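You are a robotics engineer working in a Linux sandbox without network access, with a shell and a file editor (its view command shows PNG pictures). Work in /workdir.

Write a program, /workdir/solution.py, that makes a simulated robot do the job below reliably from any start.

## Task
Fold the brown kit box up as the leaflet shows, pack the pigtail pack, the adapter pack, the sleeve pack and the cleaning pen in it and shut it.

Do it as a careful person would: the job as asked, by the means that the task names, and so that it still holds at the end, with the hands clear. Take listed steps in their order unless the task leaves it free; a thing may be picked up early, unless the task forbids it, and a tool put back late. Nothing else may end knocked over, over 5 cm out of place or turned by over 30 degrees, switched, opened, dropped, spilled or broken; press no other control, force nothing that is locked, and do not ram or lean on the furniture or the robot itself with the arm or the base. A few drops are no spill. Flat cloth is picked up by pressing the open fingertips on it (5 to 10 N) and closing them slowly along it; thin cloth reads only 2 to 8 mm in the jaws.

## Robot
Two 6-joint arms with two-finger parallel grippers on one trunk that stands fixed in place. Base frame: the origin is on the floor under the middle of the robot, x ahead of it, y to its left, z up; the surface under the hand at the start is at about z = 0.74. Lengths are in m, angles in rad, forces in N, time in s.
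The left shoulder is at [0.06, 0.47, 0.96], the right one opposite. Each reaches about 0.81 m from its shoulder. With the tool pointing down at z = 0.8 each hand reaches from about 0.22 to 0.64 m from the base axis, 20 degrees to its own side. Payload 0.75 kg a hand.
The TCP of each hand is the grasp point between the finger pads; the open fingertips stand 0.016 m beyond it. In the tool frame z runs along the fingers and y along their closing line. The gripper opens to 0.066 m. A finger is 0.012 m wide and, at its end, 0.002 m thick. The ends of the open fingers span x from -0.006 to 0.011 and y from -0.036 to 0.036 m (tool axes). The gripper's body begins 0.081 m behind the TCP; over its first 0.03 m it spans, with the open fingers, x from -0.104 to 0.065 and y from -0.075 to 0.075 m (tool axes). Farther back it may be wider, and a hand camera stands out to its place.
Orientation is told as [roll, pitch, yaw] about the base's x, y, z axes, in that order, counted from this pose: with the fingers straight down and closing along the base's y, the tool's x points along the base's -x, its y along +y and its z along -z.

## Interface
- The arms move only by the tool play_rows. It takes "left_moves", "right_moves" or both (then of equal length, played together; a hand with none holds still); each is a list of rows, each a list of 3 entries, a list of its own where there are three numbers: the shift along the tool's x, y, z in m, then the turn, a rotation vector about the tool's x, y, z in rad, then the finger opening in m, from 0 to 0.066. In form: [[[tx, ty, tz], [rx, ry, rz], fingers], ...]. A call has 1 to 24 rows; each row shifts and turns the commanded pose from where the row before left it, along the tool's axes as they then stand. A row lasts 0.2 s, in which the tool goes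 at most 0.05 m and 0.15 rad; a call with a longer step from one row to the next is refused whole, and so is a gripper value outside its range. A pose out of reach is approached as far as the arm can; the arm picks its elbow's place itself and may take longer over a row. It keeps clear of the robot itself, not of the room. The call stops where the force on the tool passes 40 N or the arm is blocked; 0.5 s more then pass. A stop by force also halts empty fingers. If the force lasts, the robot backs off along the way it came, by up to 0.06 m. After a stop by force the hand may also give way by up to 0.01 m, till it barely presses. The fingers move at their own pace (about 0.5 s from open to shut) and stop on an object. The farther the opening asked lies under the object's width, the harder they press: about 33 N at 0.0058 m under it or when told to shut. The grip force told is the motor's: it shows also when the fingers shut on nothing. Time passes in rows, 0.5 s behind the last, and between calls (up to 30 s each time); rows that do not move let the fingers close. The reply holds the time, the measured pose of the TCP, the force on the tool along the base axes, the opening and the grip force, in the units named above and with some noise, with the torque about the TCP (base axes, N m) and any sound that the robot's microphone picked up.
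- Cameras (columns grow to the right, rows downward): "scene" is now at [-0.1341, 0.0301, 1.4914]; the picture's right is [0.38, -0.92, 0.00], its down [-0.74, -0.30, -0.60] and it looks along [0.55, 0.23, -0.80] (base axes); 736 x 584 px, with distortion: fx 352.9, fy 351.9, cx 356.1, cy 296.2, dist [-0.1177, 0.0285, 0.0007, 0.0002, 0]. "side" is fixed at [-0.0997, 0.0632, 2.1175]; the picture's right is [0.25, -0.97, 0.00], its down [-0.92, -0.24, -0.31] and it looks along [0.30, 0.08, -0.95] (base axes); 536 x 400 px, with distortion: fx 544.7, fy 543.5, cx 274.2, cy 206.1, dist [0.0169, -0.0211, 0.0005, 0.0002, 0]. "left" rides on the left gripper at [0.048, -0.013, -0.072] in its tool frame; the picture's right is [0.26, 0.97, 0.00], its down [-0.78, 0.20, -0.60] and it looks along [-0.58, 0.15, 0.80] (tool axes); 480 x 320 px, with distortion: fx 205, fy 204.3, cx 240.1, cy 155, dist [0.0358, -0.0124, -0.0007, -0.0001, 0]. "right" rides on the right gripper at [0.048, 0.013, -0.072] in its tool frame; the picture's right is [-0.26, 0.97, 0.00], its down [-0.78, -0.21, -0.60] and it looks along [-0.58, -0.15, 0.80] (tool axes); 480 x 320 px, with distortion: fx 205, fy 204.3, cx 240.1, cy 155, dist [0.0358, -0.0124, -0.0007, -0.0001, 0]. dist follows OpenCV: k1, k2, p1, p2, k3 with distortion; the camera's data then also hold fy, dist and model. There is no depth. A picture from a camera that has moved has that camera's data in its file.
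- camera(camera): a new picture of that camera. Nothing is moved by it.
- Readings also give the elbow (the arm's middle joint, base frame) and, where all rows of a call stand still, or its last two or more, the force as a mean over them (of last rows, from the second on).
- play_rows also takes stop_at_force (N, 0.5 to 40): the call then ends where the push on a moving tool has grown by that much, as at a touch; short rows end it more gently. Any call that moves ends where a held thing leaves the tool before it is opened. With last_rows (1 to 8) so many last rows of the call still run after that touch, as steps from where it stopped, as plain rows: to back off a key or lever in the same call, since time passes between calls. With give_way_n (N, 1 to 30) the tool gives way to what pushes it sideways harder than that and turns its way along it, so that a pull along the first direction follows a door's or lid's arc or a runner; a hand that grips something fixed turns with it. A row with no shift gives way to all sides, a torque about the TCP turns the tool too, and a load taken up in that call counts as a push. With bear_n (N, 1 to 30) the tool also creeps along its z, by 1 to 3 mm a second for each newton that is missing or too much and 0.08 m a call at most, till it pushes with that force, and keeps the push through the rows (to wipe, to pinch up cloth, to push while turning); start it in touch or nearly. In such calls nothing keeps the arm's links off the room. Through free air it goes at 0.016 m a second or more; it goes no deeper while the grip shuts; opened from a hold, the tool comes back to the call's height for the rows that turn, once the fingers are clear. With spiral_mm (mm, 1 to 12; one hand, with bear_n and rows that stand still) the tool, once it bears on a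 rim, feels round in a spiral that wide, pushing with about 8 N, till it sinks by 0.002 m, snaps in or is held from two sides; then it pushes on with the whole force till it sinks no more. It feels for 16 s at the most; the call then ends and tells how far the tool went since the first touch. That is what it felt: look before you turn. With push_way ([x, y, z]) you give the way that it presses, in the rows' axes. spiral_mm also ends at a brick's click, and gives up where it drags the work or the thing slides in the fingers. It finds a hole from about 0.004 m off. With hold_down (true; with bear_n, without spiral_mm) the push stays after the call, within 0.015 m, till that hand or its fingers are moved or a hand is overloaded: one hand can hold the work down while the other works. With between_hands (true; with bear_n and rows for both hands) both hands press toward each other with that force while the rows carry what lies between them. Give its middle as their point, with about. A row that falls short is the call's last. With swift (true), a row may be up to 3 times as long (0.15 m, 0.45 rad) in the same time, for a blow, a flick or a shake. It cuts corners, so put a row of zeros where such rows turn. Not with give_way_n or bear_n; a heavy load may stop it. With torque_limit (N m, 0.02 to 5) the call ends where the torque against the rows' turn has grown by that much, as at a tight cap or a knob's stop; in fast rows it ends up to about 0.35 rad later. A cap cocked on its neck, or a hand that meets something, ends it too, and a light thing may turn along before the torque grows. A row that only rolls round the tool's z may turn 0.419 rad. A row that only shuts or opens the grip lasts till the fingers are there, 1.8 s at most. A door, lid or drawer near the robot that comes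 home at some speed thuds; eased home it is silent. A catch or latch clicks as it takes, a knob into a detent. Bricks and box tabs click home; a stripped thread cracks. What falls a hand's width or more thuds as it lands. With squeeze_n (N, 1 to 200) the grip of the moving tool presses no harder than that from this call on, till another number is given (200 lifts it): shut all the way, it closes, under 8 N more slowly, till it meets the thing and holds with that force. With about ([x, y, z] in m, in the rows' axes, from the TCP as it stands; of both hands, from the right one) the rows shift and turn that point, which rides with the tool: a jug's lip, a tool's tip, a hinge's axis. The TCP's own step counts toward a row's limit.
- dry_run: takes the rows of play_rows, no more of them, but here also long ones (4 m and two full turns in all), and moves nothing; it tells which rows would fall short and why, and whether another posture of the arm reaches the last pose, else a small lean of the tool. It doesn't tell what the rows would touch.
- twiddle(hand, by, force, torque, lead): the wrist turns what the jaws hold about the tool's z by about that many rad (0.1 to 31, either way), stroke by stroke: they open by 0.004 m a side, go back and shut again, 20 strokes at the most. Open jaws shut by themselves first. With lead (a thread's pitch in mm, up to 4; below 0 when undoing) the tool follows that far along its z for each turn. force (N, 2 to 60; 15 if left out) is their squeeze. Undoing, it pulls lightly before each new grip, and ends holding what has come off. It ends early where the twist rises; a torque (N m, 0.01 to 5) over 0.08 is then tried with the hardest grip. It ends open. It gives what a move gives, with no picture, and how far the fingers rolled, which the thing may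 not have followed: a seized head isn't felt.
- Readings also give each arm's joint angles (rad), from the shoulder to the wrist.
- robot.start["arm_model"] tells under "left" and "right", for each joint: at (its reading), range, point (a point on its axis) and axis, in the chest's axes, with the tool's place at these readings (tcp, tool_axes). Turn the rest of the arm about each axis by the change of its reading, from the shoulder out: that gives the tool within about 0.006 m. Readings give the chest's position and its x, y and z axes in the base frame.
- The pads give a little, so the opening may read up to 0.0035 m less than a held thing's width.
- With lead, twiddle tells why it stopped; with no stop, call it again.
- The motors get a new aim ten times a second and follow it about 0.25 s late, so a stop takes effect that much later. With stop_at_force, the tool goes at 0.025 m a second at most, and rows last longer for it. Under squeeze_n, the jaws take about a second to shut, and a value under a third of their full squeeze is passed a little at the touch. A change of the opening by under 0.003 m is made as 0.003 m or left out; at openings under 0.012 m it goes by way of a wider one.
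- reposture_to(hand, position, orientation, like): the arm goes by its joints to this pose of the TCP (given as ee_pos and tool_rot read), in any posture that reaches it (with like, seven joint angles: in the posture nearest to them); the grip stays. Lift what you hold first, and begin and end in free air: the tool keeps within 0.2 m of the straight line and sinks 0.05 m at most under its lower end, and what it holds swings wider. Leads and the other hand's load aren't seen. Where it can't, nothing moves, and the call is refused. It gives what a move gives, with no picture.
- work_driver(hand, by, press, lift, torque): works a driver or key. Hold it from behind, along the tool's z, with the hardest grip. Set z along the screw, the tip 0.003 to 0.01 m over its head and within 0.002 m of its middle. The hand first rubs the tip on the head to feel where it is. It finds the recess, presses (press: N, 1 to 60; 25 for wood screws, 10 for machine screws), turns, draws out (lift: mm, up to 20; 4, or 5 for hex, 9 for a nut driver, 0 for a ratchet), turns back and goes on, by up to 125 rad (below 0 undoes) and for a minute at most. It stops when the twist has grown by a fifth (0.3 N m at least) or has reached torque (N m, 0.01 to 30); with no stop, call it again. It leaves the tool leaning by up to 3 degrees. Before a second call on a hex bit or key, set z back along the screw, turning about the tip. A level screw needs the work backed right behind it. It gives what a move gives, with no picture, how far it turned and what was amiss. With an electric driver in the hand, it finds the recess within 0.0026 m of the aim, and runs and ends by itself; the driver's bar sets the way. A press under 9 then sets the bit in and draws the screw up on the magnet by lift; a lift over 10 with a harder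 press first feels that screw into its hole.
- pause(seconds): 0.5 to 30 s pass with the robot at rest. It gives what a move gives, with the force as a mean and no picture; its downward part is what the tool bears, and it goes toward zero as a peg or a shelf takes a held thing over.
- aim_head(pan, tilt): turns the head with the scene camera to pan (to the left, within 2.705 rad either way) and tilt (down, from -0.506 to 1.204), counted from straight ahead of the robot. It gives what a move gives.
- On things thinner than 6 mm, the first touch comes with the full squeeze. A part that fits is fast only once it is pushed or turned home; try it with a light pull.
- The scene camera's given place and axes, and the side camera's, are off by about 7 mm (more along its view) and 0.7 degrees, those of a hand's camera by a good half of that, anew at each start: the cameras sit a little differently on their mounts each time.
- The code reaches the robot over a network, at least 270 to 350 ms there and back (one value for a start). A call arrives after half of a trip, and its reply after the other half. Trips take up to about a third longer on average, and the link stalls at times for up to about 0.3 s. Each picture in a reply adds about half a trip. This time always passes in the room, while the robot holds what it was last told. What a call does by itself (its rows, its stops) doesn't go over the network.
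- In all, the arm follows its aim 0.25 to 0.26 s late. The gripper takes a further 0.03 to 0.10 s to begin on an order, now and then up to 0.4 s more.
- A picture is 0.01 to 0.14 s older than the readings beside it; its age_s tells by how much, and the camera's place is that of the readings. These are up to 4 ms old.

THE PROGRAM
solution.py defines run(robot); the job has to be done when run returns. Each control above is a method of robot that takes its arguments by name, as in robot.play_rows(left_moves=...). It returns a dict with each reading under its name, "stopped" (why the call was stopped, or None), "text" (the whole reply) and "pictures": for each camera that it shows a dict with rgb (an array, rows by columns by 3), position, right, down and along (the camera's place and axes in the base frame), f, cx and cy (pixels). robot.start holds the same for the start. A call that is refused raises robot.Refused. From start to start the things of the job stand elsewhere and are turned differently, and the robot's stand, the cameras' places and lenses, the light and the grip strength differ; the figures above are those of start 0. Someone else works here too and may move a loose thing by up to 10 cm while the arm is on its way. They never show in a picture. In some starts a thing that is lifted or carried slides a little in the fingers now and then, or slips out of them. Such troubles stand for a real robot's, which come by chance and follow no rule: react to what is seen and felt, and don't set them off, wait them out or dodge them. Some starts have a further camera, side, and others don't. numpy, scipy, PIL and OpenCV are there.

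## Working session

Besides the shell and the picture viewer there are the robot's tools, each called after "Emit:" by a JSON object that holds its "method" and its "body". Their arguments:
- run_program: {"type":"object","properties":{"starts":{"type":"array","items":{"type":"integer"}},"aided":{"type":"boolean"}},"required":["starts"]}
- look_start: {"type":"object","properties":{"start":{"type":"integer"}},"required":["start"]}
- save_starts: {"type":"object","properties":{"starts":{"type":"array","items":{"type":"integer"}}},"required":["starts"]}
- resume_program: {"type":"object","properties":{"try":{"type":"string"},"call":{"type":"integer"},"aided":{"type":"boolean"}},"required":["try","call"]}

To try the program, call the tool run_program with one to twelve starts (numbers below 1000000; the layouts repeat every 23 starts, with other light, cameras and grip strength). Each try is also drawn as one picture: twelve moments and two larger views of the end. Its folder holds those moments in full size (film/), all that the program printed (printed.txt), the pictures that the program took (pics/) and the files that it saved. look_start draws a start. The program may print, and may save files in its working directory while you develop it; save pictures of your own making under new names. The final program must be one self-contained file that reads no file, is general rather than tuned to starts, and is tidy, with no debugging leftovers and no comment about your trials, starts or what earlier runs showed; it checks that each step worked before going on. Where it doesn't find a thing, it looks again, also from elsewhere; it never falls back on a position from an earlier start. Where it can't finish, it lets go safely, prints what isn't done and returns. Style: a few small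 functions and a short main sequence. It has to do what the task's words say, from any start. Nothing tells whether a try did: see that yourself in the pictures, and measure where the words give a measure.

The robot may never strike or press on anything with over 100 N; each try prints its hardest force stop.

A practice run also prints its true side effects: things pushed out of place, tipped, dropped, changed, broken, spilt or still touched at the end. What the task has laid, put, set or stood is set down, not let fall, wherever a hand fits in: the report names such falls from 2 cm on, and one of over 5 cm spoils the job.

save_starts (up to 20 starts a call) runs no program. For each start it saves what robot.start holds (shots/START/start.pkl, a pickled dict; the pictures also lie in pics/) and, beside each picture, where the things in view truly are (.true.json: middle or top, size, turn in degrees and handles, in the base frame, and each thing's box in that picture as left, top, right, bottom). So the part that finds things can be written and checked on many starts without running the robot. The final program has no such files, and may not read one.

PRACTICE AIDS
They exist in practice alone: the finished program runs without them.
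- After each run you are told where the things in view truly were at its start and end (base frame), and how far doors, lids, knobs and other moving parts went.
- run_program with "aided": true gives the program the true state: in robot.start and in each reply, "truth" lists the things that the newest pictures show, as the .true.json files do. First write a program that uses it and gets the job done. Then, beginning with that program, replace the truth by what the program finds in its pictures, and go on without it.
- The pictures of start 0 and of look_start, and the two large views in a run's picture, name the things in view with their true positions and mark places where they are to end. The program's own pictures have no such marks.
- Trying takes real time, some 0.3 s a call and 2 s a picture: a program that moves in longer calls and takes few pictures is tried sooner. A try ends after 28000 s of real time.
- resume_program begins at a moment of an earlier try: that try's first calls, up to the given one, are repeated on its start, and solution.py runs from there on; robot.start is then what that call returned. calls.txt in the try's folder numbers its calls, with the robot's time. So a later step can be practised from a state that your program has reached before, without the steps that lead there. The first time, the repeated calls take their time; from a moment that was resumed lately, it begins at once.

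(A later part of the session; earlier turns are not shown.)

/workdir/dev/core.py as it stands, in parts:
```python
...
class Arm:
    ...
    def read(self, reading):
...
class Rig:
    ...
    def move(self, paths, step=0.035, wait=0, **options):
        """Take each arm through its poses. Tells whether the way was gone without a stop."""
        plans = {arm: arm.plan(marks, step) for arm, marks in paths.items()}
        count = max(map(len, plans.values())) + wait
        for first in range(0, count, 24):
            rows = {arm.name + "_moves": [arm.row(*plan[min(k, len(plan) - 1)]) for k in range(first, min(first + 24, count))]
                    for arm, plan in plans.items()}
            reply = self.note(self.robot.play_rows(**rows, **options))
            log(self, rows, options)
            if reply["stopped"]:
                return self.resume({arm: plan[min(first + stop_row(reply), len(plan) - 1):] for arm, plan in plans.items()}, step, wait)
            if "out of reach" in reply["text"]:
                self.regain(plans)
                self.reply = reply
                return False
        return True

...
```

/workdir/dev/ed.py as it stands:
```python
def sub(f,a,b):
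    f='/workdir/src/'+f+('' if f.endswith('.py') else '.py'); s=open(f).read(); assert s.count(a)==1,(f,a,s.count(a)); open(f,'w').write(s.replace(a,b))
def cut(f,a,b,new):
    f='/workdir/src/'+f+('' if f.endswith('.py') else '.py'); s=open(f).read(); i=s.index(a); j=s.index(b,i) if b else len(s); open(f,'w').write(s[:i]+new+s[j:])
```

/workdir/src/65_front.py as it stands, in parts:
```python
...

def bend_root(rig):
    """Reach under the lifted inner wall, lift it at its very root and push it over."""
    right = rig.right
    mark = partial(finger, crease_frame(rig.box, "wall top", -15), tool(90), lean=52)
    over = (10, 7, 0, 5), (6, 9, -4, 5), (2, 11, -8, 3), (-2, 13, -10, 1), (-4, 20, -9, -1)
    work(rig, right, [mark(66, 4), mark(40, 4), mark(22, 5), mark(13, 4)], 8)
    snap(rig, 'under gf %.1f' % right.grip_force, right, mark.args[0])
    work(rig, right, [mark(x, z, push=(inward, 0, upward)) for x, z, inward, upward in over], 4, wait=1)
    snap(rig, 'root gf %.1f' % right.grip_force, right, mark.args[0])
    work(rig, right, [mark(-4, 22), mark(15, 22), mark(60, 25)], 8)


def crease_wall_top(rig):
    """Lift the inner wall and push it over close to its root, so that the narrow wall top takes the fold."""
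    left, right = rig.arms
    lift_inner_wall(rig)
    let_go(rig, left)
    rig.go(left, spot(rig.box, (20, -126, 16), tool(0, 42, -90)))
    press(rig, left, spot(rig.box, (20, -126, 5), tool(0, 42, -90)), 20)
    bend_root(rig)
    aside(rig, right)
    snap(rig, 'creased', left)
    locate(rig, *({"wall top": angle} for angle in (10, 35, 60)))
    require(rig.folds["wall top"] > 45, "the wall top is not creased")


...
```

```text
truly, at the end (base frame, m): brown kit box middle [0.372, -0.11, 0.741], turned -3.0 degrees; pigtail pack middle [0.336, -0.136, 0.753], turned 88.0 degrees; brown kit box inside top [0.372, -0.108, 0.743], turned -3.0 degrees; adapter pack middle [0.34, -0.063, 0.754], turned -94.0 degrees; sleeve pack middle [0.415, -0.147, 0.752], turned -94.0 degrees; cleaning pen middle [0.381, -0.105, 0.752], turned -94.0 degrees; brown kit box wall top middle [0.368, -0.198, 0.794], turned to 93.3 degrees (shut 90.0, open 0.0); brown kit box left front ear middle [0.306, -0.195, 0.768], turned to 89.6 degrees (shut 90.0, open 0.0); brown kit box front wall middle [0.368, -0.202, 0.768], turned to 89.5 degrees (shut 90.0, open 0.0); brown kit box lid flap middle [0.368, -0.19, 0.772], turned to 87.2 degrees (shut 90.0, open 0.0); brown kit box inner wall middle [0.368, -0.194, 0.768], turned to 85.9 degrees (shut 90.0, open 0.0); brown kit box right front ear middle [0.43, -0.201, 0.768], turned to 89.6 degrees (shut 90.0, open 0.0); brown kit box left lid wing middle [0.287, -0.102, 0.773], turned to 94.0 degrees (shut 90.0, open 0.0); brown kit box lid middle [0.373, -0.103, 0.794], turned to 92.5 degrees (shut 90.0, open 0.0); brown kit box left side middle [0.281, -0.105, 0.768], turned to 89.6 degrees (shut 90.0, open 0.0); brown kit box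 right lid wing middle [0.458, -0.11, 0.773], turned to 93.4 degrees (shut 90.0, open 0.0)
truly, parts that move: brown kit box front wall turns from 90 (shut) to 0 (open) degrees: -0 at the start, -0.1 to 91.5 on the way, 89.5 at the end; brown kit box wall top turns from 90 (shut) to 0 (open) degrees: -0 at the start, -0.1 to 111.3 on the way, 93.3 at the end; brown kit box inner wall turns from 90 (shut) to 0 (open) degrees: -0 at the start, -2.1 to 110.2 on the way, 85.9 at the end; brown kit box left front ear turns from 90 (shut) to 0 (open) degrees: -0 at the start, -7.1 to 119.2 on the way, 89.6 at the end; brown kit box right front ear turns from 90 (shut) to 0 (open) degrees: -0 at the start, -1.2 to 120.9 on the way, 89.6 at the end; brown kit box left side turns from 90 (shut) to 0 (open) degrees: -0 at the start, -0 to 139 on the way, 89.6 at the end; brown kit box right side turns from 90 (shut) to 0 (open) degrees: 0 at the start, 0 to 134.8 on the way, 89.6 at the end; brown kit box back wall turns from 90 (shut) to 0 (open) degrees: -0 at the start, -1.2 to 90.5 on the way, 87.6 at the end
The box is folded, packed and shut.

start 239: the program ran to its end; ended at 1549 s after 761 calls; force stops 1, the hardest at 40 N; side effects: none; picture: runs/139_start239/film.png
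truly, at the start (base frame, m): brown kit box middle [0.345, 0.05, 0.741], turned 16.0 degrees; pigtail pack middle [0.477, -0.225, 0.75], turned -162.0 degrees; brown kit box inside top [0.345, 0.052, 0.743], turned 16.0 degrees; adapter pack middle [0.618, -0.141, 0.751], turned 86.0 degrees; sleeve pack middle [0.362, -0.258, 0.749], turned -140.0 degrees; cleaning pen middle [0.206, -0.188, 0.749], turned -113.0 degrees; brown kit box back wall middle [0.313, 0.164, 0.741], turned to -0.0 degrees (shut 90.0, open 0.0); brown kit box right side middle [0.459, 0.082, 0.741], turned to 0.0 degrees (shut 90.0, open 0.0); brown kit box left side middle [0.231, 0.018, 0.741], turned to 0.0 degrees (shut 90.0, open 0.0); brown kit box right back ear middle [0.427, 0.195, 0.741], turned to 0.0 degrees (shut 90.0, open 0.0); brown kit box left back ear middle [0.2, 0.132, 0.741], turned to 0.0 degrees (shut 90.0, open 0.0); brown kit box front wall middle [0.377, -0.064, 0.741], turned to -0.0 degrees (shut 90.0, open 0.0); brown kit box wall top middle [0.385, -0.092, 0.741], turned to -0.0 degrees (shut 90.0, open 0.0); brown kit box right front ear middle [0.49, -0.031, 0.741], turned to -0.0 degrees (shut 90.0, open 0.0); brown kit box left front ear middle [0.263, -0.095, 0.741], turned to -0.0 degrees (shut 90.0, open 0.0); brown kit box lid middle [0.282, 0.273, 0.741], turned to 0.0 degrees (shut 90.0, open 0.0)
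truly, at the end (base frame, m): brown kit box middle [0.367, -0.101, 0.741], turned 0.0 degrees; pigtail pack middle [0.328, -0.129, 0.753], turned -88.0 degrees; brown kit box inside top [0.367, -0.1, 0.743], turned 0.0 degrees; adapter pack middle [0.331, -0.05, 0.754], turned 89.0 degrees; sleeve pack middle [0.41, -0.132, 0.752], turned 89.0 degrees; cleaning pen middle [0.376, -0.061, 0.752], turned 90.0 degrees; brown kit box wall top middle [0.367, -0.19, 0.795], turned to 86.9 degrees (shut 90.0, open 0.0); brown kit box left front ear middle [0.304, -0.189, 0.768], turned to 89.6 degrees (shut 90.0, open 0.0); brown kit box front wall middle [0.367, -0.193, 0.768], turned to 89.5 degrees (shut 90.0, open 0.0); brown kit box lid flap middle [0.367, -0.181, 0.773], turned to 87.5 degrees (shut 90.0, open 0.0); brown kit box inner wall middle [0.367, -0.186, 0.769], turned to 92.3 degrees (shut 90.0, open 0.0); brown kit box right front ear middle [0.429, -0.19, 0.768], turned to 89.6 degrees (shut 90.0, open 0.0); brown kit box left lid wing middle [0.282, -0.097, 0.774], turned to 93.6 degrees (shut 90.0, open 0.0); brown kit box lid middle [0.367, -0.094, 0.795], turned to 92.2 degrees (shut 90.0, open 0.0); brown kit box left side middle [0.275, -0.101, 0.768], turned to 89.3 degrees (shut 90.0, open 0.0)
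truly, parts that move: brown kit box back wall turns from 90 (shut) to 0 (open) degrees: -0 at the start, -0.7 to 90.4 on the way, 87.6 at the end; brown kit box right side turns from 90 (shut) to 0 (open) degrees: 0 at the start, 0 to 134.5 on the way, 89.3 at the end; brown kit box left side turns from 90 (shut) to 0 (open) degrees: 0 at the start, 0 to 139 on the way, 89.3 at the end; brown kit box right back ear turns from 90 (shut) to 0 (open) degrees: 0 at the start, -0.6 to 172 on the way, 89.5 at the end; brown kit box left back ear turns from 90 (shut) to 0 (open) degrees: 0 at the start, -7.7 to 165 on the way, 89.5 at the end; brown kit box front wall turns from 90 (shut) to 0 (open) degrees: -0 at the start, -0 to 92.1 on the way, 89.5 at the end; brown kit box wall top turns from 90 (shut) to 0 (open) degrees: -0 at the start, -0.5 to 96.8 on the way, 86.9 at the end; brown kit box right front ear turns from 90 (shut) to 0 (open) degrees: -0 at the start, -0.6 to 123 on the way, 89.6 at the end
The box is folded, packed and shut.

start 240: the program ran to its end; ended at 1551 s after 733 calls; force stops 1, the hardest at 40 N; side effects: none; picture: runs/139_start240/film.png
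truly, at the start (base frame, m): brown kit box middle [0.396, 0.222, 0.741], turned 4.0 degrees; pigtail pack middle [0.546, -0.124, 0.75], turned -32.0 degrees; brown kit box inside top [0.395, 0.224, 0.743], turned 4.0 degrees; adapter pack middle [0.57, -0.025, 0.751], turned -37.0 degrees; sleeve pack middle [0.349, -0.163, 0.749], turned -117.0 degrees; cleaning pen middle [0.34, -0.056, 0.749], turned -97.0 degrees; brown kit box left front ear middle [0.286, 0.096, 0.741], turned to -0.0 degrees (shut 90.0, open 0.0); brown kit box left side middle [0.278, 0.213, 0.741], turned to 0.0 degrees (shut 90.0, open 0.0); brown kit box front wall middle [0.404, 0.104, 0.741], turned to -0.0 degrees (shut 90.0, open 0.0); brown kit box wall top middle [0.406, 0.074, 0.741], turned to -0.0 degrees (shut 90.0, open 0.0); brown kit box inner wall middle [0.408, 0.045, 0.741], turned to -0.0 degrees (shut 90.0, open 0.0); brown kit box left back ear middle [0.269, 0.33, 0.741], turned to 0.0 degrees (shut 90.0, open 0.0); brown kit box right front ear middle [0.522, 0.113, 0.741], turned to -0.0 degrees (shut 90.0, open 0.0); brown kit box back wall middle [0.387, 0.34, 0.741], turned to -0.0 degrees (shut 90.0, open 0.0); brown kit box right side middle [0.513, 0.23, 0.741], turned to 0.0 degrees (shut 90.0, open 0.0); brown kit box right back ear middle [0.505, 0.348, 0.741], turned to 0.0 degrees (shut 90.0, open 0.0)
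truly, at the end (base frame, m): brown kit box middle [0.375, -0.099, 0.741], turned -3.0 degrees; pigtail pack middle [0.337, -0.131, 0.753], turned 87.0 degrees; brown kit box inside top [0.375, -0.097, 0.743], turned -3.0 degrees; adapter pack middle [0.346, -0.057, 0.754], turned 86.0 degrees; sleeve pack middle [0.416, -0.139, 0.752], turned -94.0 degrees; cleaning pen middle [0.385, -0.089, 0.752], turned -95.0 degrees; brown kit box wall top middle [0.371, -0.187, 0.794], turned to 90.7 degrees (shut 90.0, open 0.0); brown kit box left front ear middle [0.308, -0.184, 0.768], turned to 89.6 degrees (shut 90.0, open 0.0); brown kit box front wall middle [0.371, -0.191, 0.768], turned to 89.5 degrees (shut 90.0, open 0.0); brown kit box lid flap middle [0.371, -0.179, 0.772], turned to 87.2 degrees (shut 90.0, open 0.0); brown kit box inner wall middle [0.371, -0.184, 0.768], turned to 88.5 degrees (shut 90.0, open 0.0); brown kit box right front ear middle [0.433, -0.19, 0.768], turned to 89.6 degrees (shut 90.0, open 0.0); brown kit box lid middle [0.376, -0.092, 0.794], turned to 92.6 degrees (shut 90.0, open 0.0); brown kit box left lid wing middle [0.29, -0.091, 0.773], turned to 93.7 degrees (shut 90.0, open 0.0); brown kit box left side middle [0.283, -0.095, 0.768], turned to 89.3 degrees (shut 90.0, open 0.0)
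truly, parts that move: brown kit box left front ear turns from 90 (shut) to 0 (open) degrees: -0 at the start, -7.1 to 121.6 on the way, 89.6 at the end; brown kit box left side turns from 90 (shut) to 0 (open) degrees: 0 at the start, 0 to 138.7 on the way, 89.3 at the end; brown kit box front wall turns from 90 (shut) to 0 (open) degrees: -0 at the start, -0.1 to 91.9 on the way, 89.5 at the end; brown kit box wall top turns from 90 (shut) to 0 (open) degrees: -0 at the start, -0.2 to 110.4 on the way, 90.7 at the end; brown kit box inner wall turns from 90 (shut) to 0 (open) degrees: -0 at the start, -0.2 to 109.4 on the way, 88.5 at the end; brown kit box left back ear turns from 90 (shut) to 0 (open) degrees: 0 at the start, -7.1 to 169.1 on the way, 89.5 at the end; brown kit box right front ear turns from 90 (shut) to 0 (open) degrees: -0 at the start, -0.2 to 124.4 on the way, 89.6 at the end; brown kit box back wall turns from 90 (shut) to 0 (open) degrees: -0 at the start, -2.1 to 90.4 on the way, 87.6 at the end
The box is folded, packed and shut.

start 241: the program ran to its end; ended at 1524 s after 736 calls; force stops 2, the hardest at 40 N; side effects: none; picture: runs/139_start241/film.png
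truly, at the start (base frame, m): brown kit box middle [0.401, 0.119, 0.741], turned -13.0 degrees; pigtail pack middle [0.536, -0.2, 0.75], turned 69.0 degrees; brown kit box inside top [0.401, 0.121, 0.743], turned -13.0 degrees; adapter pack middle [0.441, -0.12, 0.751], turned 9.0 degrees; sleeve pack middle [0.334, -0.24, 0.749], turned 85.0 degrees; cleaning pen middle [0.299, -0.135, 0.749], turned 42.0 degrees; brown kit box front wall middle [0.374, 0.004, 0.741], turned to -0.0 degrees (shut 90.0, open 0.0); brown kit box left front ear middle [0.259, 0.032, 0.741], turned to -0.0 degrees (shut 90.0, open 0.0); brown kit box left side middle [0.286, 0.146, 0.741], turned to 0.0 degrees (shut 90.0, open 0.0); brown kit box wall top middle [0.367, -0.025, 0.741], turned to -0.0 degrees (shut 90.0, open 0.0); brown kit box inner wall middle [0.36, -0.054, 0.741], turned to -0.0 degrees (shut 90.0, open 0.0); brown kit box right front ear middle [0.489, -0.023, 0.741], turned to -0.0 degrees (shut 90.0, open 0.0); brown kit box right side middle [0.516, 0.092, 0.741], turned to 0.0 degrees (shut 90.0, open 0.0); brown kit box back wall middle [0.428, 0.234, 0.741], turned to -0.0 degrees (shut 90.0, open 0.0); brown kit box left back ear middle [0.313, 0.26, 0.741], turned to 0.0 degrees (shut 90.0, open 0.0); brown kit box right back ear middle [0.543, 0.206, 0.741], turned to 0.0 degrees (shut 90.0, open 0.0)
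truly, at the end (base frame, m): brown kit box middle [0.372, -0.099, 0.741], turned -1.0 degrees; pigtail pack middle [0.335, -0.128, 0.753], turned 87.0 degrees; brown kit box inside top [0.373, -0.097, 0.743], turned -1.0 degrees; adapter pack middle [0.34, -0.057, 0.754], turned 87.0 degrees; sleeve pack middle [0.415, -0.139, 0.752], turned 87.0 degrees; cleaning pen middle [0.383, -0.061, 0.752], turned 87.0 degrees; brown kit box wall top middle [0.37, -0.187, 0.795], turned to 83.9 degrees (shut 90.0, open 0.0); brown kit box left front ear middle [0.308, -0.186, 0.768], turned to 89.6 degrees (shut 90.0, open 0.0); brown kit box front wall middle [0.37, -0.191, 0.768], turned to 89.5 degrees (shut 90.0, open 0.0); brown kit box inner wall middle [0.37, -0.183, 0.769], turned to 95.2 degrees (shut 90.0, open 0.0); brown kit box lid flap middle [0.37, -0.179, 0.77], turned to 86.8 degrees (shut 90.0, open 0.0); brown kit box right front ear middle [0.433, -0.189, 0.768], turned to 89.6 degrees (shut 90.0, open 0.0); brown kit box lid middle [0.373, -0.092, 0.793], turned to 93.0 degrees (shut 90.0, open 0.0); brown kit box left lid wing middle [0.287, -0.093, 0.773], turned to 93.8 degrees (shut 90.0, open 0.0); brown kit box left side middle [0.281, -0.096, 0.768], turned to 89.4 degrees (shut 90.0, open 0.0)
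truly, parts that move: brown kit box front wall turns from 90 (shut) to 0 (open) degrees: -0 at the start, -0.1 to 92 on the way, 89.5 at the end; brown kit box left front ear turns from 90 (shut) to 0 (open) degrees: -0 at the start, -7.9 to 120.3 on the way, 89.6 at the end; brown kit box left side turns from 90 (shut) to 0 (open) degrees: 0 at the start, 0 to 139.1 on the way, 89.4 at the end; brown kit box wall top turns from 90 (shut) to 0 (open) degrees: -0 at the start, -0.4 to 83.9 on the way, 83.9 at the end; brown kit box inner wall turns from 90 (shut) to 0 (open) degrees: -0 at the start, -0.4 to 111.1 on the way, 95.2 at the end; brown kit box right front ear turns from 90 (shut) to 0 (open) degrees: -0 at the start, -0 to 123.5 on the way, 89.6 at the end; brown kit box right side turns from 90 (shut) to 0 (open) degrees: 0 at the start, 0 to 134.1 on the way, 89.4 at the end; brown kit box back wall turns from 90 (shut) to 0 (open) degrees: -0 at the start, -1.7 to 90.5 on the way, 87.7 at the end
Could not crease the wall top: the wall top is not creased.
Could not crease the wall top: the right hand was stopped: stopped in row 3 (right hand): the force on the tool passed its limit at 40 N (the readings are from after the stop); the commanded pose is now the measured one.
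The box is folded, packed and shut.

start 243: the program ran to its end; ended at 2156 s after 1021 calls; force stops 2, the hardest at 40 N; side effects: none; picture: runs/139_start243/film.png
truly, at the start (base frame, m): brown kit box middle [0.249, 0.192, 0.741], turned -2.0 degrees; pigtail pack middle [0.479, 0.066, 0.75], turned 141.0 degrees; brown kit box inside top [0.249, 0.194, 0.743], turned -2.0 degrees; adapter pack middle [0.409, -0.168, 0.751], turned 13.0 degrees; sleeve pack middle [0.269, -0.157, 0.749], turned -69.0 degrees; cleaning pen middle [0.368, -0.037, 0.749], turned -175.0 degrees; brown kit box right side middle [0.367, 0.187, 0.741], turned to 0.0 degrees (shut 90.0, open 0.0); brown kit box right back ear middle [0.372, 0.305, 0.741], turned to 0.0 degrees (shut 90.0, open 0.0); brown kit box right front ear middle [0.362, 0.07, 0.741], turned to -0.0 degrees (shut 90.0, open 0.0); brown kit box back wall middle [0.254, 0.31, 0.741], turned to -0.0 degrees (shut 90.0, open 0.0); brown kit box inner wall middle [0.242, 0.015, 0.741], turned to -0.0 degrees (shut 90.0, open 0.0); brown kit box wall top middle [0.243, 0.044, 0.741], turned to -0.0 degrees (shut 90.0, open 0.0); brown kit box right lid wing middle [0.367, 0.422, 0.741], turned to 0.0 degrees (shut 90.0, open 0.0); leaflet middle [0.667, 0.137, 0.873], turned -91.0 degrees; brown kit box front wall middle [0.244, 0.074, 0.741], turned to -0.0 degrees (shut 90.0, open 0.0); brown kit box lid middle [0.259, 0.423, 0.741], turned to 0.0 degrees (shut 90.0, open 0.0)
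truly, at the end (base frame, m): brown kit box middle [0.372, -0.107, 0.741], turned 0.0 degrees; pigtail pack middle [0.337, -0.135, 0.753], turned 89.0 degrees; brown kit box inside top [0.372, -0.105, 0.743], turned 0.0 degrees; adapter pack middle [0.338, -0.064, 0.754], turned 89.0 degrees; sleeve pack middle [0.419, -0.142, 0.752], turned -91.0 degrees; cleaning pen middle [0.382, -0.089, 0.752], turned -90.0 degrees; brown kit box wall top middle [0.373, -0.196, 0.794], turned to 90.8 degrees (shut 90.0, open 0.0); brown kit box left front ear middle [0.31, -0.196, 0.768], turned to 89.6 degrees (shut 90.0, open 0.0); brown kit box front wall middle [0.373, -0.199, 0.768], turned to 89.5 degrees (shut 90.0, open 0.0); brown kit box inner wall middle [0.373, -0.192, 0.768], turned to 88.4 degrees (shut 90.0, open 0.0); brown kit box lid flap middle [0.373, -0.187, 0.77], turned to 86.7 degrees (shut 90.0, open 0.0); brown kit box right front ear middle [0.435, -0.195, 0.768], turned to 89.6 degrees (shut 90.0, open 0.0); brown kit box left lid wing middle [0.287, -0.104, 0.773], turned to 93.7 degrees (shut 90.0, open 0.0); brown kit box left side middle [0.281, -0.107, 0.768], turned to 89.4 degrees (shut 90.0, open 0.0); brown kit box lid middle [0.372, -0.1, 0.793], turned to 93.1 degrees (shut 90.0, open 0.0)
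truly, parts that move: brown kit box right side turns from 90 (shut) to 0 (open) degrees: 0 at the start, 0 to 134.9 on the way, 89.4 at the end; brown kit box right back ear turns from 90 (shut) to 0 (open) degrees: 0 at the start, -1.3 to 169.8 on the way, 89.5 at the end; brown kit box right front ear turns from 90 (shut) to 0 (open) degrees: -0 at the start, -1.3 to 126.6 on the way, 89.6 at the end; brown kit box back wall turns from 90 (shut) to 0 (open) degrees: -0 at the start, -2.7 to 90.5 on the way, 87.7 at the end; brown kit box inner wall turns from 90 (shut) to 0 (open) degrees: -0 at the start, -0.1 to 112.2 on the way, 88.4 at the end; brown kit box wall top turns from 90 (shut) to 0 (open) degrees: -0 at the start, -0.2 to 91 on the way, 90.8 at the end; brown kit box right lid wing turns from 90 (shut) to 0 (open) degrees: 0 at the start, 0 to 172 on the way, 93.3 at the end; brown kit box front wall turns from 90 (shut) to 0 (open) degrees: -0 at the start, -0.2 to 95.1 on the way, 89.5 at the end
Could not crease the wall top: the wall top is not creased.
Could not crease the wall top: the wall top is not creased.
Could not crease the wall top: the wall top is not creased.
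The box is folded, packed and shut.

start 244: the program ran to its end; ended at 1662 s after 788 calls; force stops 2, the hardest at 40 N; side effects: none; picture: runs/139_start244/film.png
truly, at the start (base frame, m): brown kit box middle [0.359, 0.162, 0.741], turned 22.0 degrees; pigtail pack middle [0.554, -0.081, 0.75], turned -41.0 degrees; brown kit box inside top [0.359, 0.164, 0.743], turned 22.0 degrees; adapter pack middle [0.574, -0.198, 0.751], turned -153.0 degrees; sleeve pack middle [0.44, -0.16, 0.749], turned -132.0 degrees; cleaning pen middle [0.247, -0.277, 0.749], turned -76.0 degrees; brown kit box left side middle [0.249, 0.119, 0.741], turned to 0.0 degrees (shut 90.0, open 0.0); brown kit box front wall middle [0.403, 0.052, 0.741], turned to -0.0 degrees (shut 90.0, open 0.0); brown kit box left front ear middle [0.293, 0.01, 0.741], turned to -0.0 degrees (shut 90.0, open 0.0); brown kit box wall top middle [0.414, 0.025, 0.741], turned to -0.0 degrees (shut 90.0, open 0.0); brown kit box inner wall middle [0.424, -0.003, 0.741], turned to -0.0 degrees (shut 90.0, open 0.0); brown kit box back wall middle [0.316, 0.272, 0.741], turned to -0.0 degrees (shut 90.0, open 0.0); brown kit box right side middle [0.469, 0.206, 0.741], turned to 0.0 degrees (shut 90.0, open 0.0); brown kit box left back ear middle [0.206, 0.228, 0.741], turned to 0.0 degrees (shut 90.0, open 0.0); brown kit box right front ear middle [0.512, 0.096, 0.741], turned to -0.0 degrees (shut 90.0, open 0.0); brown kit box right back ear middle [0.426, 0.315, 0.741], turned to 0.0 degrees (shut 90.0, open 0.0)
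truly, at the end (base frame, m): brown kit box middle [0.368, -0.102, 0.741], turned 0.0 degrees; pigtail pack middle [0.333, -0.127, 0.753], turned -91.0 degrees; brown kit box inside top [0.368, -0.1, 0.743], turned 0.0 degrees; adapter pack middle [0.331, -0.059, 0.754], turned -91.0 degrees; sleeve pack middle [0.412, -0.136, 0.752], turned -90.0 degrees; cleaning pen middle [0.376, -0.082, 0.752], turned -91.0 degrees; brown kit box wall top middle [0.368, -0.19, 0.794], turned to 90.7 degrees (shut 90.0, open 0.0); brown kit box left front ear middle [0.306, -0.191, 0.768], turned to 89.6 degrees (shut 90.0, open 0.0); brown kit box front wall middle [0.368, -0.194, 0.768], turned to 89.5 degrees (shut 90.0, open 0.0); brown kit box lid flap middle [0.368, -0.182, 0.772], turned to 87.1 degrees (shut 90.0, open 0.0); brown kit box inner wall middle [0.368, -0.187, 0.768], turned to 88.5 degrees (shut 90.0, open 0.0); brown kit box right front ear middle [0.431, -0.19, 0.768], turned to 89.6 degrees (shut 90.0, open 0.0); brown kit box left lid wing middle [0.282, -0.098, 0.773], turned to 93.6 degrees (shut 90.0, open 0.0); brown kit box left side middle [0.276, -0.102, 0.768], turned to 89.3 degrees (shut 90.0, open 0.0); brown kit box lid middle [0.368, -0.095, 0.794], turned to 92.6 degrees (shut 90.0, open 0.0)
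truly, parts that move: brown kit box left side turns from 90 (shut) to 0 (open) degrees: 0 at the start, 0 to 139 on the way, 89.3 at the end; brown kit box front wall turns from 90 (shut) to 0 (open) degrees: -0 at the start, -0 to 92.5 on the way, 89.5 at the end; brown kit box left front ear turns from 90 (shut) to 0 (open) degrees: -0 at the start, -7.8 to 122.5 on the way, 89.6 at the end; brown kit box wall top turns from 90 (shut) to 0 (open) degrees: -0 at the start, -0.2 to 106 on the way, 90.7 at the end; brown kit box inner wall turns from 90 (shut) to 0 (open) degrees: -0 at the start, -0.3 to 110.2 on the way, 88.5 at the end; brown kit box back wall turns from 90 (shut) to 0 (open) degrees: -0 at the start, -2.6 to 90.5 on the way, 87.6 at the end; brown kit box right side turns from 90 (shut) to 0 (open) degrees: 0 at the start, 0 to 134.6 on the way, 89.3 at the end; brown kit box left back ear turns from 90 (shut) to 0 (open) degrees: 0 at the start, -7.8 to 166.1 on the way, 89.5 at the end
Could not lock the front wall: the right hand was stopped: stopped in row 3 (right hand): the held thing left the tool; the commanded pose is now the measured one.
The box is folded, packed and shut.

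start 245: the program ran to its end; ended at 1874 s after 899 calls; force stops 2, the hardest at 40 N; side effects: none; picture: runs/139_start245/film.png
truly, at the start (base frame, m): brown kit box middle [0.378, 0.188, 0.741], turned 29.0 degrees; pigtail pack middle [0.578, -0.051, 0.75], turned -79.0 degrees; brown kit box inside top [0.377, 0.19, 0.743], turned 29.0 degrees; adapter pack middle [0.428, -0.15, 0.751], turned -95.0 degrees; sleeve pack middle [0.339, -0.142, 0.749], turned -64.0 degrees; cleaning pen middle [0.248, -0.008, 0.749], turned 79.0 degrees; brown kit box left front ear middle [0.331, 0.028, 0.741], turned to -0.0 degrees (shut 90.0, open 0.0); brown kit box left side middle [0.274, 0.131, 0.741], turned to 0.0 degrees (shut 90.0, open 0.0); brown kit box inner wall middle [0.463, 0.033, 0.741], turned to -0.0 degrees (shut 90.0, open 0.0); brown kit box wall top middle [0.449, 0.058, 0.741], turned to -0.0 degrees (shut 90.0, open 0.0); brown kit box front wall middle [0.435, 0.084, 0.741], turned to -0.0 degrees (shut 90.0, open 0.0); brown kit box left back ear middle [0.218, 0.234, 0.741], turned to 0.0 degrees (shut 90.0, open 0.0); brown kit box back wall middle [0.321, 0.292, 0.741], turned to -0.0 degrees (shut 90.0, open 0.0); brown kit box right side middle [0.482, 0.245, 0.741], turned to 0.0 degrees (shut 90.0, open 0.0); brown kit box right front ear middle [0.538, 0.142, 0.741], turned to -0.0 degrees (shut 90.0, open 0.0); brown kit box right back ear middle [0.425, 0.348, 0.741], turned to 0.0 degrees (shut 90.0, open 0.0)
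truly, at the end (base frame, m): brown kit box middle [0.371, -0.103, 0.741], turned -3.0 degrees; pigtail pack middle [0.335, -0.127, 0.753], turned -93.0 degrees; brown kit box inside top [0.371, -0.101, 0.743], turned -3.0 degrees; adapter pack middle [0.339, -0.056, 0.754], turned -93.0 degrees; sleeve pack middle [0.41, -0.136, 0.752], turned -93.0 degrees; cleaning pen middle [0.38, -0.067, 0.752], turned 87.0 degrees; brown kit box wall top middle [0.367, -0.192, 0.794], turned to 94.4 degrees (shut 90.0, open 0.0); brown kit box left front ear middle [0.305, -0.189, 0.768], turned to 89.6 degrees (shut 90.0, open 0.0); brown kit box front wall middle [0.367, -0.195, 0.768], turned to 89.5 degrees (shut 90.0, open 0.0); brown kit box inner wall middle [0.367, -0.188, 0.768], turned to 84.9 degrees (shut 90.0, open 0.0); brown kit box lid flap middle [0.368, -0.183, 0.77], turned to 86.7 degrees (shut 90.0, open 0.0); brown kit box right front ear middle [0.43, -0.194, 0.768], turned to 89.6 degrees (shut 90.0, open 0.0); brown kit box left lid wing middle [0.286, -0.095, 0.773], turned to 93.6 degrees (shut 90.0, open 0.0); brown kit box left side middle [0.28, -0.099, 0.768], turned to 89.7 degrees (shut 90.0, open 0.0); brown kit box lid middle [0.372, -0.096, 0.793], turned to 93.1 degrees (shut 90.0, open 0.0)
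truly, parts that move: brown kit box left front ear turns from 90 (shut) to 0 (open) degrees: -0 at the start, -7.7 to 122.3 on the way, 89.6 at the end; brown kit box left side turns from 90 (shut) to 0 (open) degrees: 0 at the start, 0 to 139.1 on the way, 89.7 at the end; brown kit box inner wall turns from 90 (shut) to 0 (open) degrees: -0 at the start, -0.8 to 109.8 on the way, 84.9 at the end; brown kit box wall top turns from 90 (shut) to 0 (open) degrees: -0 at the start, -0.1 to 110.8 on the way, 94.4 at the end; brown kit box front wall turns from 90 (shut) to 0 (open) degrees: -0 at the start, -0.1 to 92.9 on the way, 89.5 at the end; brown kit box left back ear turns from 90 (shut) to 0 (open) degrees: 0 at the start, -7.6 to 168.6 on the way, 89.5 at the end; brown kit box back wall turns from 90 (shut) to 0 (open) degrees: -0 at the start, -0.5 to 90.4 on the way, 87.7 at the end; brown kit box right side turns from 90 (shut) to 0 (open) degrees: 0 at the start, 0 to 134.6 on the way, 89.7 at the end
Could not crease the wall top: the wall top is not creased.
Could not crease the wall top: the right hand does not reach [0.382 0.053 0.802].
Could not crease the wall top: the wall top is not creased.
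The box is folded, packed and shut.
```

```bash
cd /workdir; cat dev/t42.py; grep -n "" runs/139_start235/calls.txt | sed -n '300,400p' | awk '{print $2,$4}' | tr '\n' ' ' | sed 's/play_rows/p/g; s/camera/C/g'; cat runs/139_start235/printed.txt | head; ls runs/139_start235 | head -20; cat src/75_close.py
```

```text
"""t42.py RUN t0 t1 ncols: scene pictures between two times, cropped about the work place"""
import sys,glob,json,os,numpy as np,cv2
tiles=[]; d=glob.glob('/workdir/runs/%s*'%sys.argv[1])[0]; n=int(sys.argv[4]); step=int((sys.argv+[1])[5])
times=[float(l.split()[1]) for l in open(d+'/calls.txt') if 'camera' in l]
pics=[p for p in sorted(glob.glob(d+'/pics/*.png'),key=lambda p:int(os.path.basename(p).split('_')[0])) if '/000_' not in p]
for t,p in [(t,p) for t,p in zip(times[-len(pics):],pics) if float(sys.argv[2])<=t<=float(sys.argv[3])][::step]:
    j=json.load(open(p[:-4]+'.json')); im=cv2.imread(p)
    if 'scene' in p:
        v=np.array([0.40,0.08,0.77])-j['position']; z=v@j['along']
        u=int(j['cx']+j['f']*(v@j['right'])/z); w=int(j['cy']+j['f']*(v@j['down'])/z); h=int(j['f']*.47)
        im=im[max(0,w-h*2//3):w+h*2//3,max(0,u-h):u+h]
    c=cv2.resize(im,(384,256),interpolation=cv2.INTER_CUBIC)
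    c=np.clip(255*(c/255.)**0.7,0,255).astype(np.uint8)
    cv2.putText(c,'%d'%t,(3,14),0,.5,(0,0,255),1); tiles.append(c)
while len(tiles)%n: tiles.append(0*tiles[0])
cv2.imwrite('/workdir/dev/a.png',np.vstack([np.hstack(tiles[i:i+n]) for i in range(0,len(tiles),n)])); print(len(tiles))
604.0 p 605.6 p 607.3 p 608.3 p 608.6 C 610.2 p 613.6 p 615.5 p 618.7 p 621.9 p 625.0 p 626.4 p 629.2 p 630.5 p 631.5 p 633.3 p 633.6 C 636.8 p 638.2 p 639.9 p 640.9 p 641.2 C 642.8 p 643.8 p 645.7 p 649.0 p 652.1 p 655.2 p 656.6 p 659.5 p 660.6 p 661.7 p 663.5 p 663.8 C 666.9 p 668.5 p 670.2 p 671.2 p 671.5 C 673.0 p 674.1 p 675.9 p 679.2 p 682.4 p 685.4 p 687.7 p 688.0 C 691.9 p 693.5 p 695.9 p 697.5 p 701.0 p 704.0 p 707.2 p 711.1 p 711.4 C 715.2 p 716.6 p 718.8 p 722.0 p 723.0 p 725.6 p 727.4 p 727.7 C 731.1 p 732.7 p 734.4 p 735.4 p 735.7 C 737.3 p 740.9 p 742.7 p 745.9 p 749.2 p 752.2 p 754.4 p 754.7 C 758.8 p 760.4 p 762.9 p 764.5 p 767.9 p 770.9 p 774.1 p 778.0 p 778.3 C 782.0 p 783.4 p 785.4 p 788.7 p 789.7 p 792.3 p 794.3 p 794.6 C 797.8 p 799.4 p 801.1 p 802.1 p 802.4 C 803.9 p 807.4 p Could not crease the wall top: the wall top is not creased.
Could not crease the wall top: the wall top is not creased.
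Could not crease the wall top: the wall top is not creased.
Could not crease the wall top: the wall top is not creased.
Could not crease the wall top: the wall top is not creased.
Could not crease the wall top: the wall top is not creased.
Not done: crease the wall top, lock the front wall, pack the items, fold the flap, fold the far wing, fold the near wing, raise the lid, shut the box, check the front wall
calls.txt
film
film.png
pics
printed.txt
solution.py


# ---------------------------------------------------------------- the lid

BEHIND = spot(np.eye(4), (-30, 385, 16), tool(0, 52, -90))


def on_lid(x, y=208):
    return Hold("right", (x, y, 6), tool(70, 35, 80))


def fold_flap(rig):
    """Crease the flap only so far that it stays springy: it is what keeps the lid shut."""
    settle(rig, Site(0.36, -0.11, [on_lid(0, 200).on(rig), (rig.left, BEHIND, 0)]), on_lid(0, 200), WALL_TOP)
    fold(rig, rig.left, "flap", 44.2, -90, 115, leans=(25, 45))


def fold_wing(rig, end):
    """Fold a wing flat onto the lid, so that it springs back no further than upright."""
    s = ENDS[end]
    holder, where = on_lid(-35 * s), {"far": (0.36, -0.11), "near": (0.403, -0.125)}[end]
    hands = [at_edge(rig.left, end + " wing", 43, 90 * s, 10 * s), at_edge(rig.left, end + " wing", 45, 90 * s, 22 * s, 12, 8), holder.on(rig)]
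    settle(rig, Site(*where, hands), holder, WALL_TOP)
    fold(rig, rig.left, end + " wing", 43.2, 90 * s, 178, (10 * s, 22 * s), 12)


def on_panel(name, point, back, lid, flap=0):
    """Where a point of the flat blank is when the back wall, the lid and the flap stand at some angles."""
    return 1000 * place(panel_poses(np.eye(4), {"back wall": back, "lid": lid, "flap": flap})[name], np.divide(point, 1000))


def on_wing(back):
    """The tool's pose on the box for holding the near wing when the back wall stands at an angle."""
    rotation = turn(X * np.radians(back)) @ turn(Y * np.radians(10)) @ tool(-90, np.interp(back, (0, 40), (-15, 20)) - back, 90)
    return spot(np.eye(4), on_panel("lid", (-83.5, 245, 22), back, 0), rotation)


def lift_lid(rig):
    """Take the lid by its near wing and raise it with the back wall, so that it stays ajar of the table."""
    left, site = rig.left, Site(0.375, -0.11, [(rig.left, on_wing(0), 0.04), (rig.left, on_wing(66), 0.04), (rig.left, BEHIND, 0), WALL_TOP.on(rig)])
    bring(rig, site, WALL_TOP, rear_hold(rig, site))
    hop(rig, left, rig.box @ on_wing(0), 0.04, 100)
    set_grip(rig, left, 0, 8)
    snap(rig, 'pinched', left)
    require(left.width > 0.001, "the wing is not between the fingers")
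    work(rig, left, [rig.box @ on_wing(back) for back in (5, 10, 20, 30, 40, 50, 60, 66, 50, 40, 30, 20)], 12, wait=1)
    set_grip(rig, left, 30)
    rig.go(left, backed(left.goal, 0.06))
    hop(rig, left, rig.box @ BEHIND, 0, 140)
    locate(rig, {"back wall": 15})
    snap(rig, 'behind', left)
    require(rig.folds["back wall"] > 7, "the lid does not stay raised")


def lid_angle(rig):
    """Look how far the lid has come over: 0 when it lies flat, 180 when it is shut."""
    guesses = ((90, 90, 90), (85, 70, 60), (85, 52, 45), (65, 45, 60), (42, 32, 60), (15, 0, 60))
    locate(rig, *(dict(zip(("back wall", "lid", "flap"), guess)) for guess in guesses))
    return rig.folds["back wall"] + rig.folds["lid"]


def swing_lid(rig):
    """Get under the lid and push it over the tray, which the other hand holds down till the flap comes near."""
    left, right = rig.arms
    low = tool(0, 44, 90)

    def behind_lid(t, force=1.5, gap=2):
        back = min(0.88 * t, 90)
        point = on_panel("lid", (-35, 289.5, -gap - 24 * np.tan(np.radians(max(0, 60 - t)))), back, t - back)
        rotation = tool(0, np.interp(t, (30, 70, 130, 160), (52, 60, 58, 50)), -90)
        return pushing(spot(rig.box, point, rotation), rig.box, force * np.array([0, -sin(t), cos(t)]))

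    if not right.push.any():
        lid_angle(rig)
        hop(rig, left, rig.box @ BEHIND, 0, 140)
        hop(rig, right, spot(rig.box, (0, -160, 90), low), 0)
    let_go(rig, right)
    if rig.folds["back wall"] + rig.folds["lid"] < 135:
        work(rig, right, [spot(rig.box, (0, -89, 68), low)], 8)
        press(rig, right, spot(rig.box, (0, -89, 58), low), 9)
    work(rig, left, [spot(rig.box, (-30, 305, 16), tool(0, 52, -90))] + [behind_lid(t) for t in (25, 35, 45, *range(60, 141, 10), 147)], 12, wait=1)
    snap(rig, '147', left)
    if right.push.any():
        let_go(rig, right)
        work(rig, right, [spot(rig.box, (0, -110, 76), low), spot(rig.box, (0, -160, 90), low)], 8)
    work(rig, left, [behind_lid(153), behind_lid(158)], 10, wait=1)
    rig.folds["back wall"] = 90
    require(locate(rig, {"lid": 67, "flap": 60}) < 0.02, "the lid has not come over the tray")
    snap(rig, '158', left)
    over = straddle(rig, 68, 55)
    rig.go(right, spot(rig.box, (25, -160, 150), tool(0, 25, 90)), frame(position=(0, -0.01, 0.03)) @ over.pose, grip=over.grip)
    work(rig, right, [straddle(rig, 69, 55)], 6, wait=1)
    snap(rig, 'on flap', right)
    work(rig, left, [behind_lid(158, 0), behind_lid(158, 0, 25)], 8)


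def straddle(rig, lid, flap, down=30):
    """The mark with one finger on the lid and the other on its flap."""
    on_top, in_front = on_panel("lid", (25, 292, -1), 90, lid), on_panel("flap", (25, 318.3 + down, -1), 90, lid, flap)
    _, ahead, up = on_top - in_front
    return Mark(spot(rig.box, (on_top + in_front) / 2, tool(0, np.degrees(np.arctan2(up, ahead)), 90)), grip=np.hypot(ahead, up) / 1000)


def insert_flap(rig):
    """Bend the flap in and lower it behind the front wall; if it lands on the wall, the hand is held up and bends it further."""
    right = rig.right
    for bend in (118, 130, 130):
        for stage in ((70, 72), (71, 95), (72, bend), (76, bend - 3), (80, bend - 12, 22)):
            work(rig, right, [straddle(rig, *stage)], 4, wait=1)
        held_up = 1000 * (right.pose - right.goal)[2, 3] + right.force[2]
        snap(rig, 'in %.1f' % held_up, right)
        if held_up < 10:
            return
    raise Failed("the flap does not go in")


def tuck(rig):
    """Put the flap in and press the lid home, with the other hand behind the back wall."""
    left, right = rig.arms
    rear = tool(90, 35, -90)

    def on_top(lid, lean, grip, force=2):
        return pushing(spot(rig.box, on_panel("lid", (25, 292, -1), 90, lid), tool(0, lean, 90), grip / 2), rig.box, (0, 0, -force), grip / 1000)

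    away = frame(position=0.09 * rig.box[:3, 1]) @ left.goal
    rig.go(left, away, spot(rig.box, (20, 125, 110), rear), spot(rig.box, (20, 118, 45), rear), grip=0.06)
    work(rig, left, [spot(rig.box, (20, 102, 42), rear)], 6, wait=1)
    snap(rig, 'backed', left)
    insert_flap(rig)
    for mark in (on_top(81, 25, 42), on_top(84, 10, 42), on_top(87, 0, 40), on_top(90, 0, 36), on_top(90, 0, 36, 8)):
        work(rig, right, [mark], 4, wait=1)
    snap(rig, 'home', right)
    work(rig, right, [right.goal, raised(right.goal, 70)], 5)
    aside(rig, right)
    work(rig, left, [spot(rig.box, (20, 125, 45), rear)], 10)
    aside(rig, left)


def shut(rig):
    swing_lid(rig)
    tuck(rig)
    snap(rig, 'shut', rig.left)
    require(lid_angle(rig) > 171, "the lid does not stay shut")
```

```bash
cd /workdir; python3 dev/t42.py 139_start235 660 780 4; python3 - <<'E'
import cv2,glob,json,os,numpy as np
d='/workdir/runs/139_start487'
print(open(d+'/calls.txt').read().split('\n')[-4:], sorted(os.listdir(d+'/film')))
E
cp dev/a.png dev/b.png; python3 dev/t42.py 139_start487 1690 1900 4
```

```text
8
['999 2092.2 s play_rows', '1000 2093.8 s play_rows', '1001 2098.0 s play_rows', ''] ['00_0s.png', '01_711s.png', '02_1149s.png', '03_1272s.png', '04_1395s.png', '05_1563s.png', '06_1619s.png', '07_1710s.png', '08_1785s.png', '09_1880s.png', '10_2045s.png', '11_2098s.png']
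12
```

View /workdir/dev/b.png

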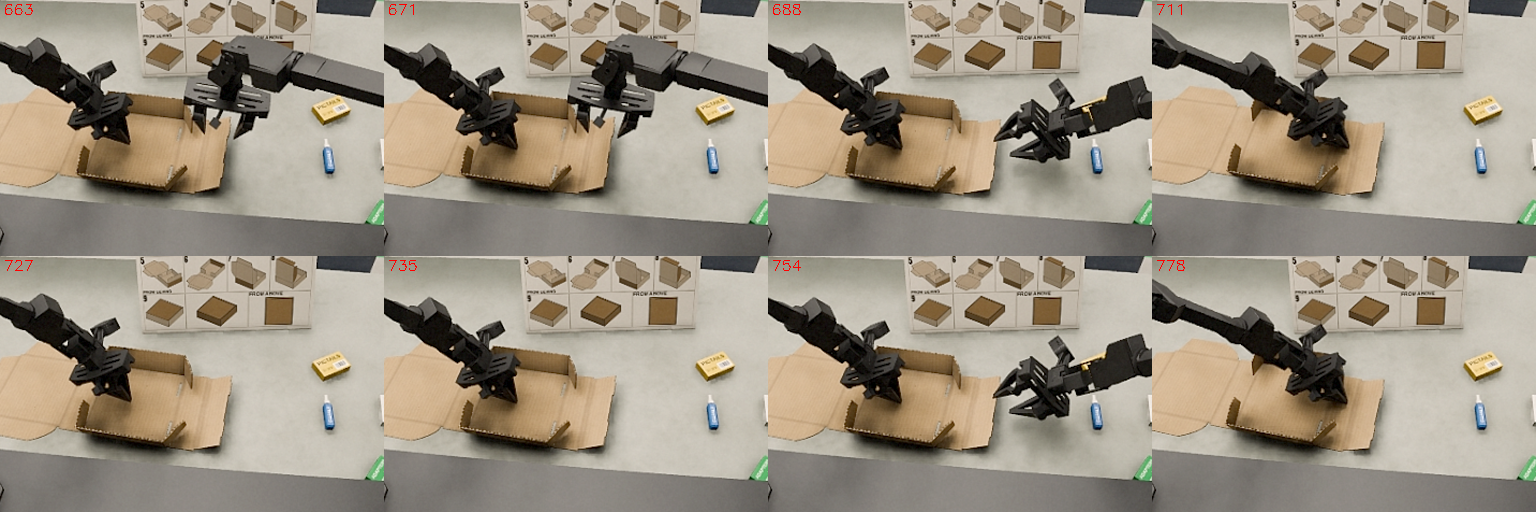

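View /workdir/dev/a.png

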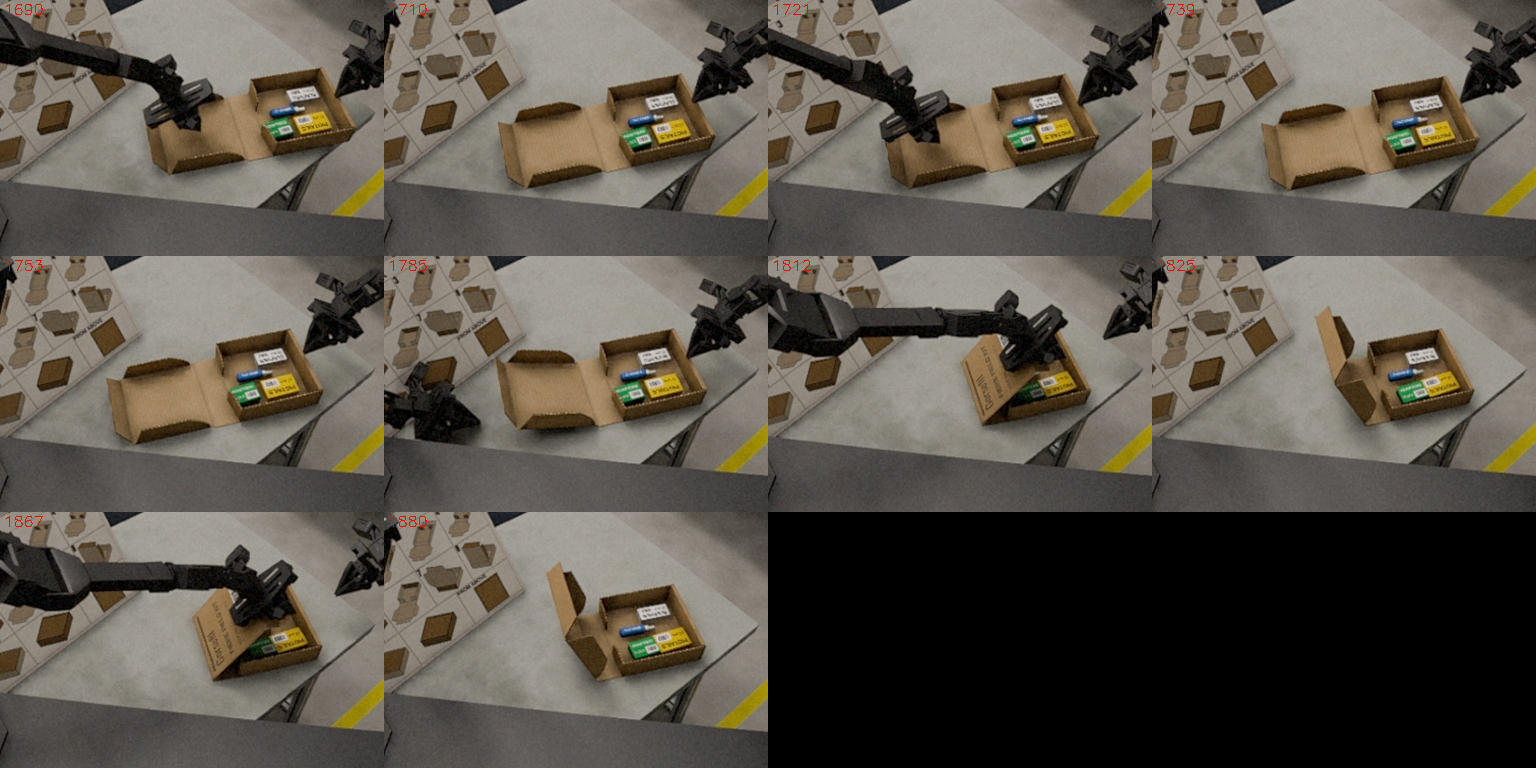

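```bash
cd /workdir/dev; python3 - <<'E'
from ed import *
old=open('/workdir/old/src_132/65_front.py').read()
cut('65_front','def bend_root(rig):','def crease_wall_top(rig):',old[old.index('def bend_root(rig):'):old.index('def crease_wall_top(rig):')])
E
cd ..; diff -r old/src_132 src; ./mk.py final; python3 dev/lint.py; awk 'length>150' solution.py | wc -l; grep -n "debug\|snap(\|open(\|pickle\|truth" solution.py; rm -rf old/src_140; cp -r src old/src_140; cp solution.py old/solution_140.py
```

```text
diff -r old/src_132/65_front.py src/65_front.py
29c29
<     """Lift the inner wall till it stays ajar; the three panels in a row give way, so it takes a firm push."""
---
>     """Lift the inner wall till it stays ajar. The three panels in a row give way, so it takes a firm push, but less where the arm is soft."""
32c32,33
<         lift(rig, rig.right, "wall top", 57, tool(90), angle=48, push=push)
---
>         soft = give(rig.right, finger(crease_frame(rig.box, "wall top"), tool(90), 38, 42).pose, 7) / 0.031
>         lift(rig, rig.right, "wall top", 57, tool(90), angle=48, push=push / max(1, soft) ** 2)
diff -r old/src_132/70_pack.py src/70_pack.py
5a6
> LEANS = (20, -20, 0, 27, -27)  # of the hand along an item that it grips
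43c44
<     choices = product(rig.arms, targets, (0, 180), (20, -20, 0, 27, -27), (0, 9, -9), (0, 0.015, -0.015), (0.02, 0.01))
---
>     choices = product(rig.arms, targets, (0, 180), LEANS, (0, 9, -9), (0, 0.015, -0.015), (0.02, 0.01))
73c74
<     way = min((0.05 * heading(bearing) for bearing in range(0, 360, 15)), key=cost)
---
>     way = min((length * heading(bearing) for length in (0.05, 0.015) for bearing in range(0, 360, 15)), key=cost)
154,155c155,156
<     """Some poses on the table for an item that are out of the way by at least some margin."""
<     poses = np.array(list(product(np.arange(0.26, 0.63, 0.015), np.arange(-0.3, 0.25, 0.015), np.arange(4) * np.pi / 4)))
---
>     """Some poses on the table for an item that are out of the way by at least some margin, if possible where a hand has room."""
>     poses = np.array(list(product(np.arange(0.26, 0.645, 0.015), np.arange(-0.3, 0.25, 0.015), np.arange(4) * np.pi / 4)))
162c163,166
<     return [on_table(*poses[k]) @ frame(turn(Z * half)) for k in np.argsort(cost)[:4] if margin[k] > least for half in (0, np.pi)]
---
>     grasps = np.array([tip_at(Z * 0.006, tool(spin, lean)) for spin in (0, 180) for lean in LEANS])
>     spots = [on_table(*poses[k]) for k in np.argsort(cost)[:40] if margin[k] > least]
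>     reached = [spot for spot in spots if any(room(rig, arm, spot @ grasps, ITEMS[name][1] / 1000 + 0.01).max() > 0 for arm in rig.arms)]
>     return [spot @ frame(turn(Z * half)) for spot in (reached or spots)[:4] for half in (0, np.pi)]
long calibrate 39
long swing_lid 29
unused def run
undefined set()
0
```

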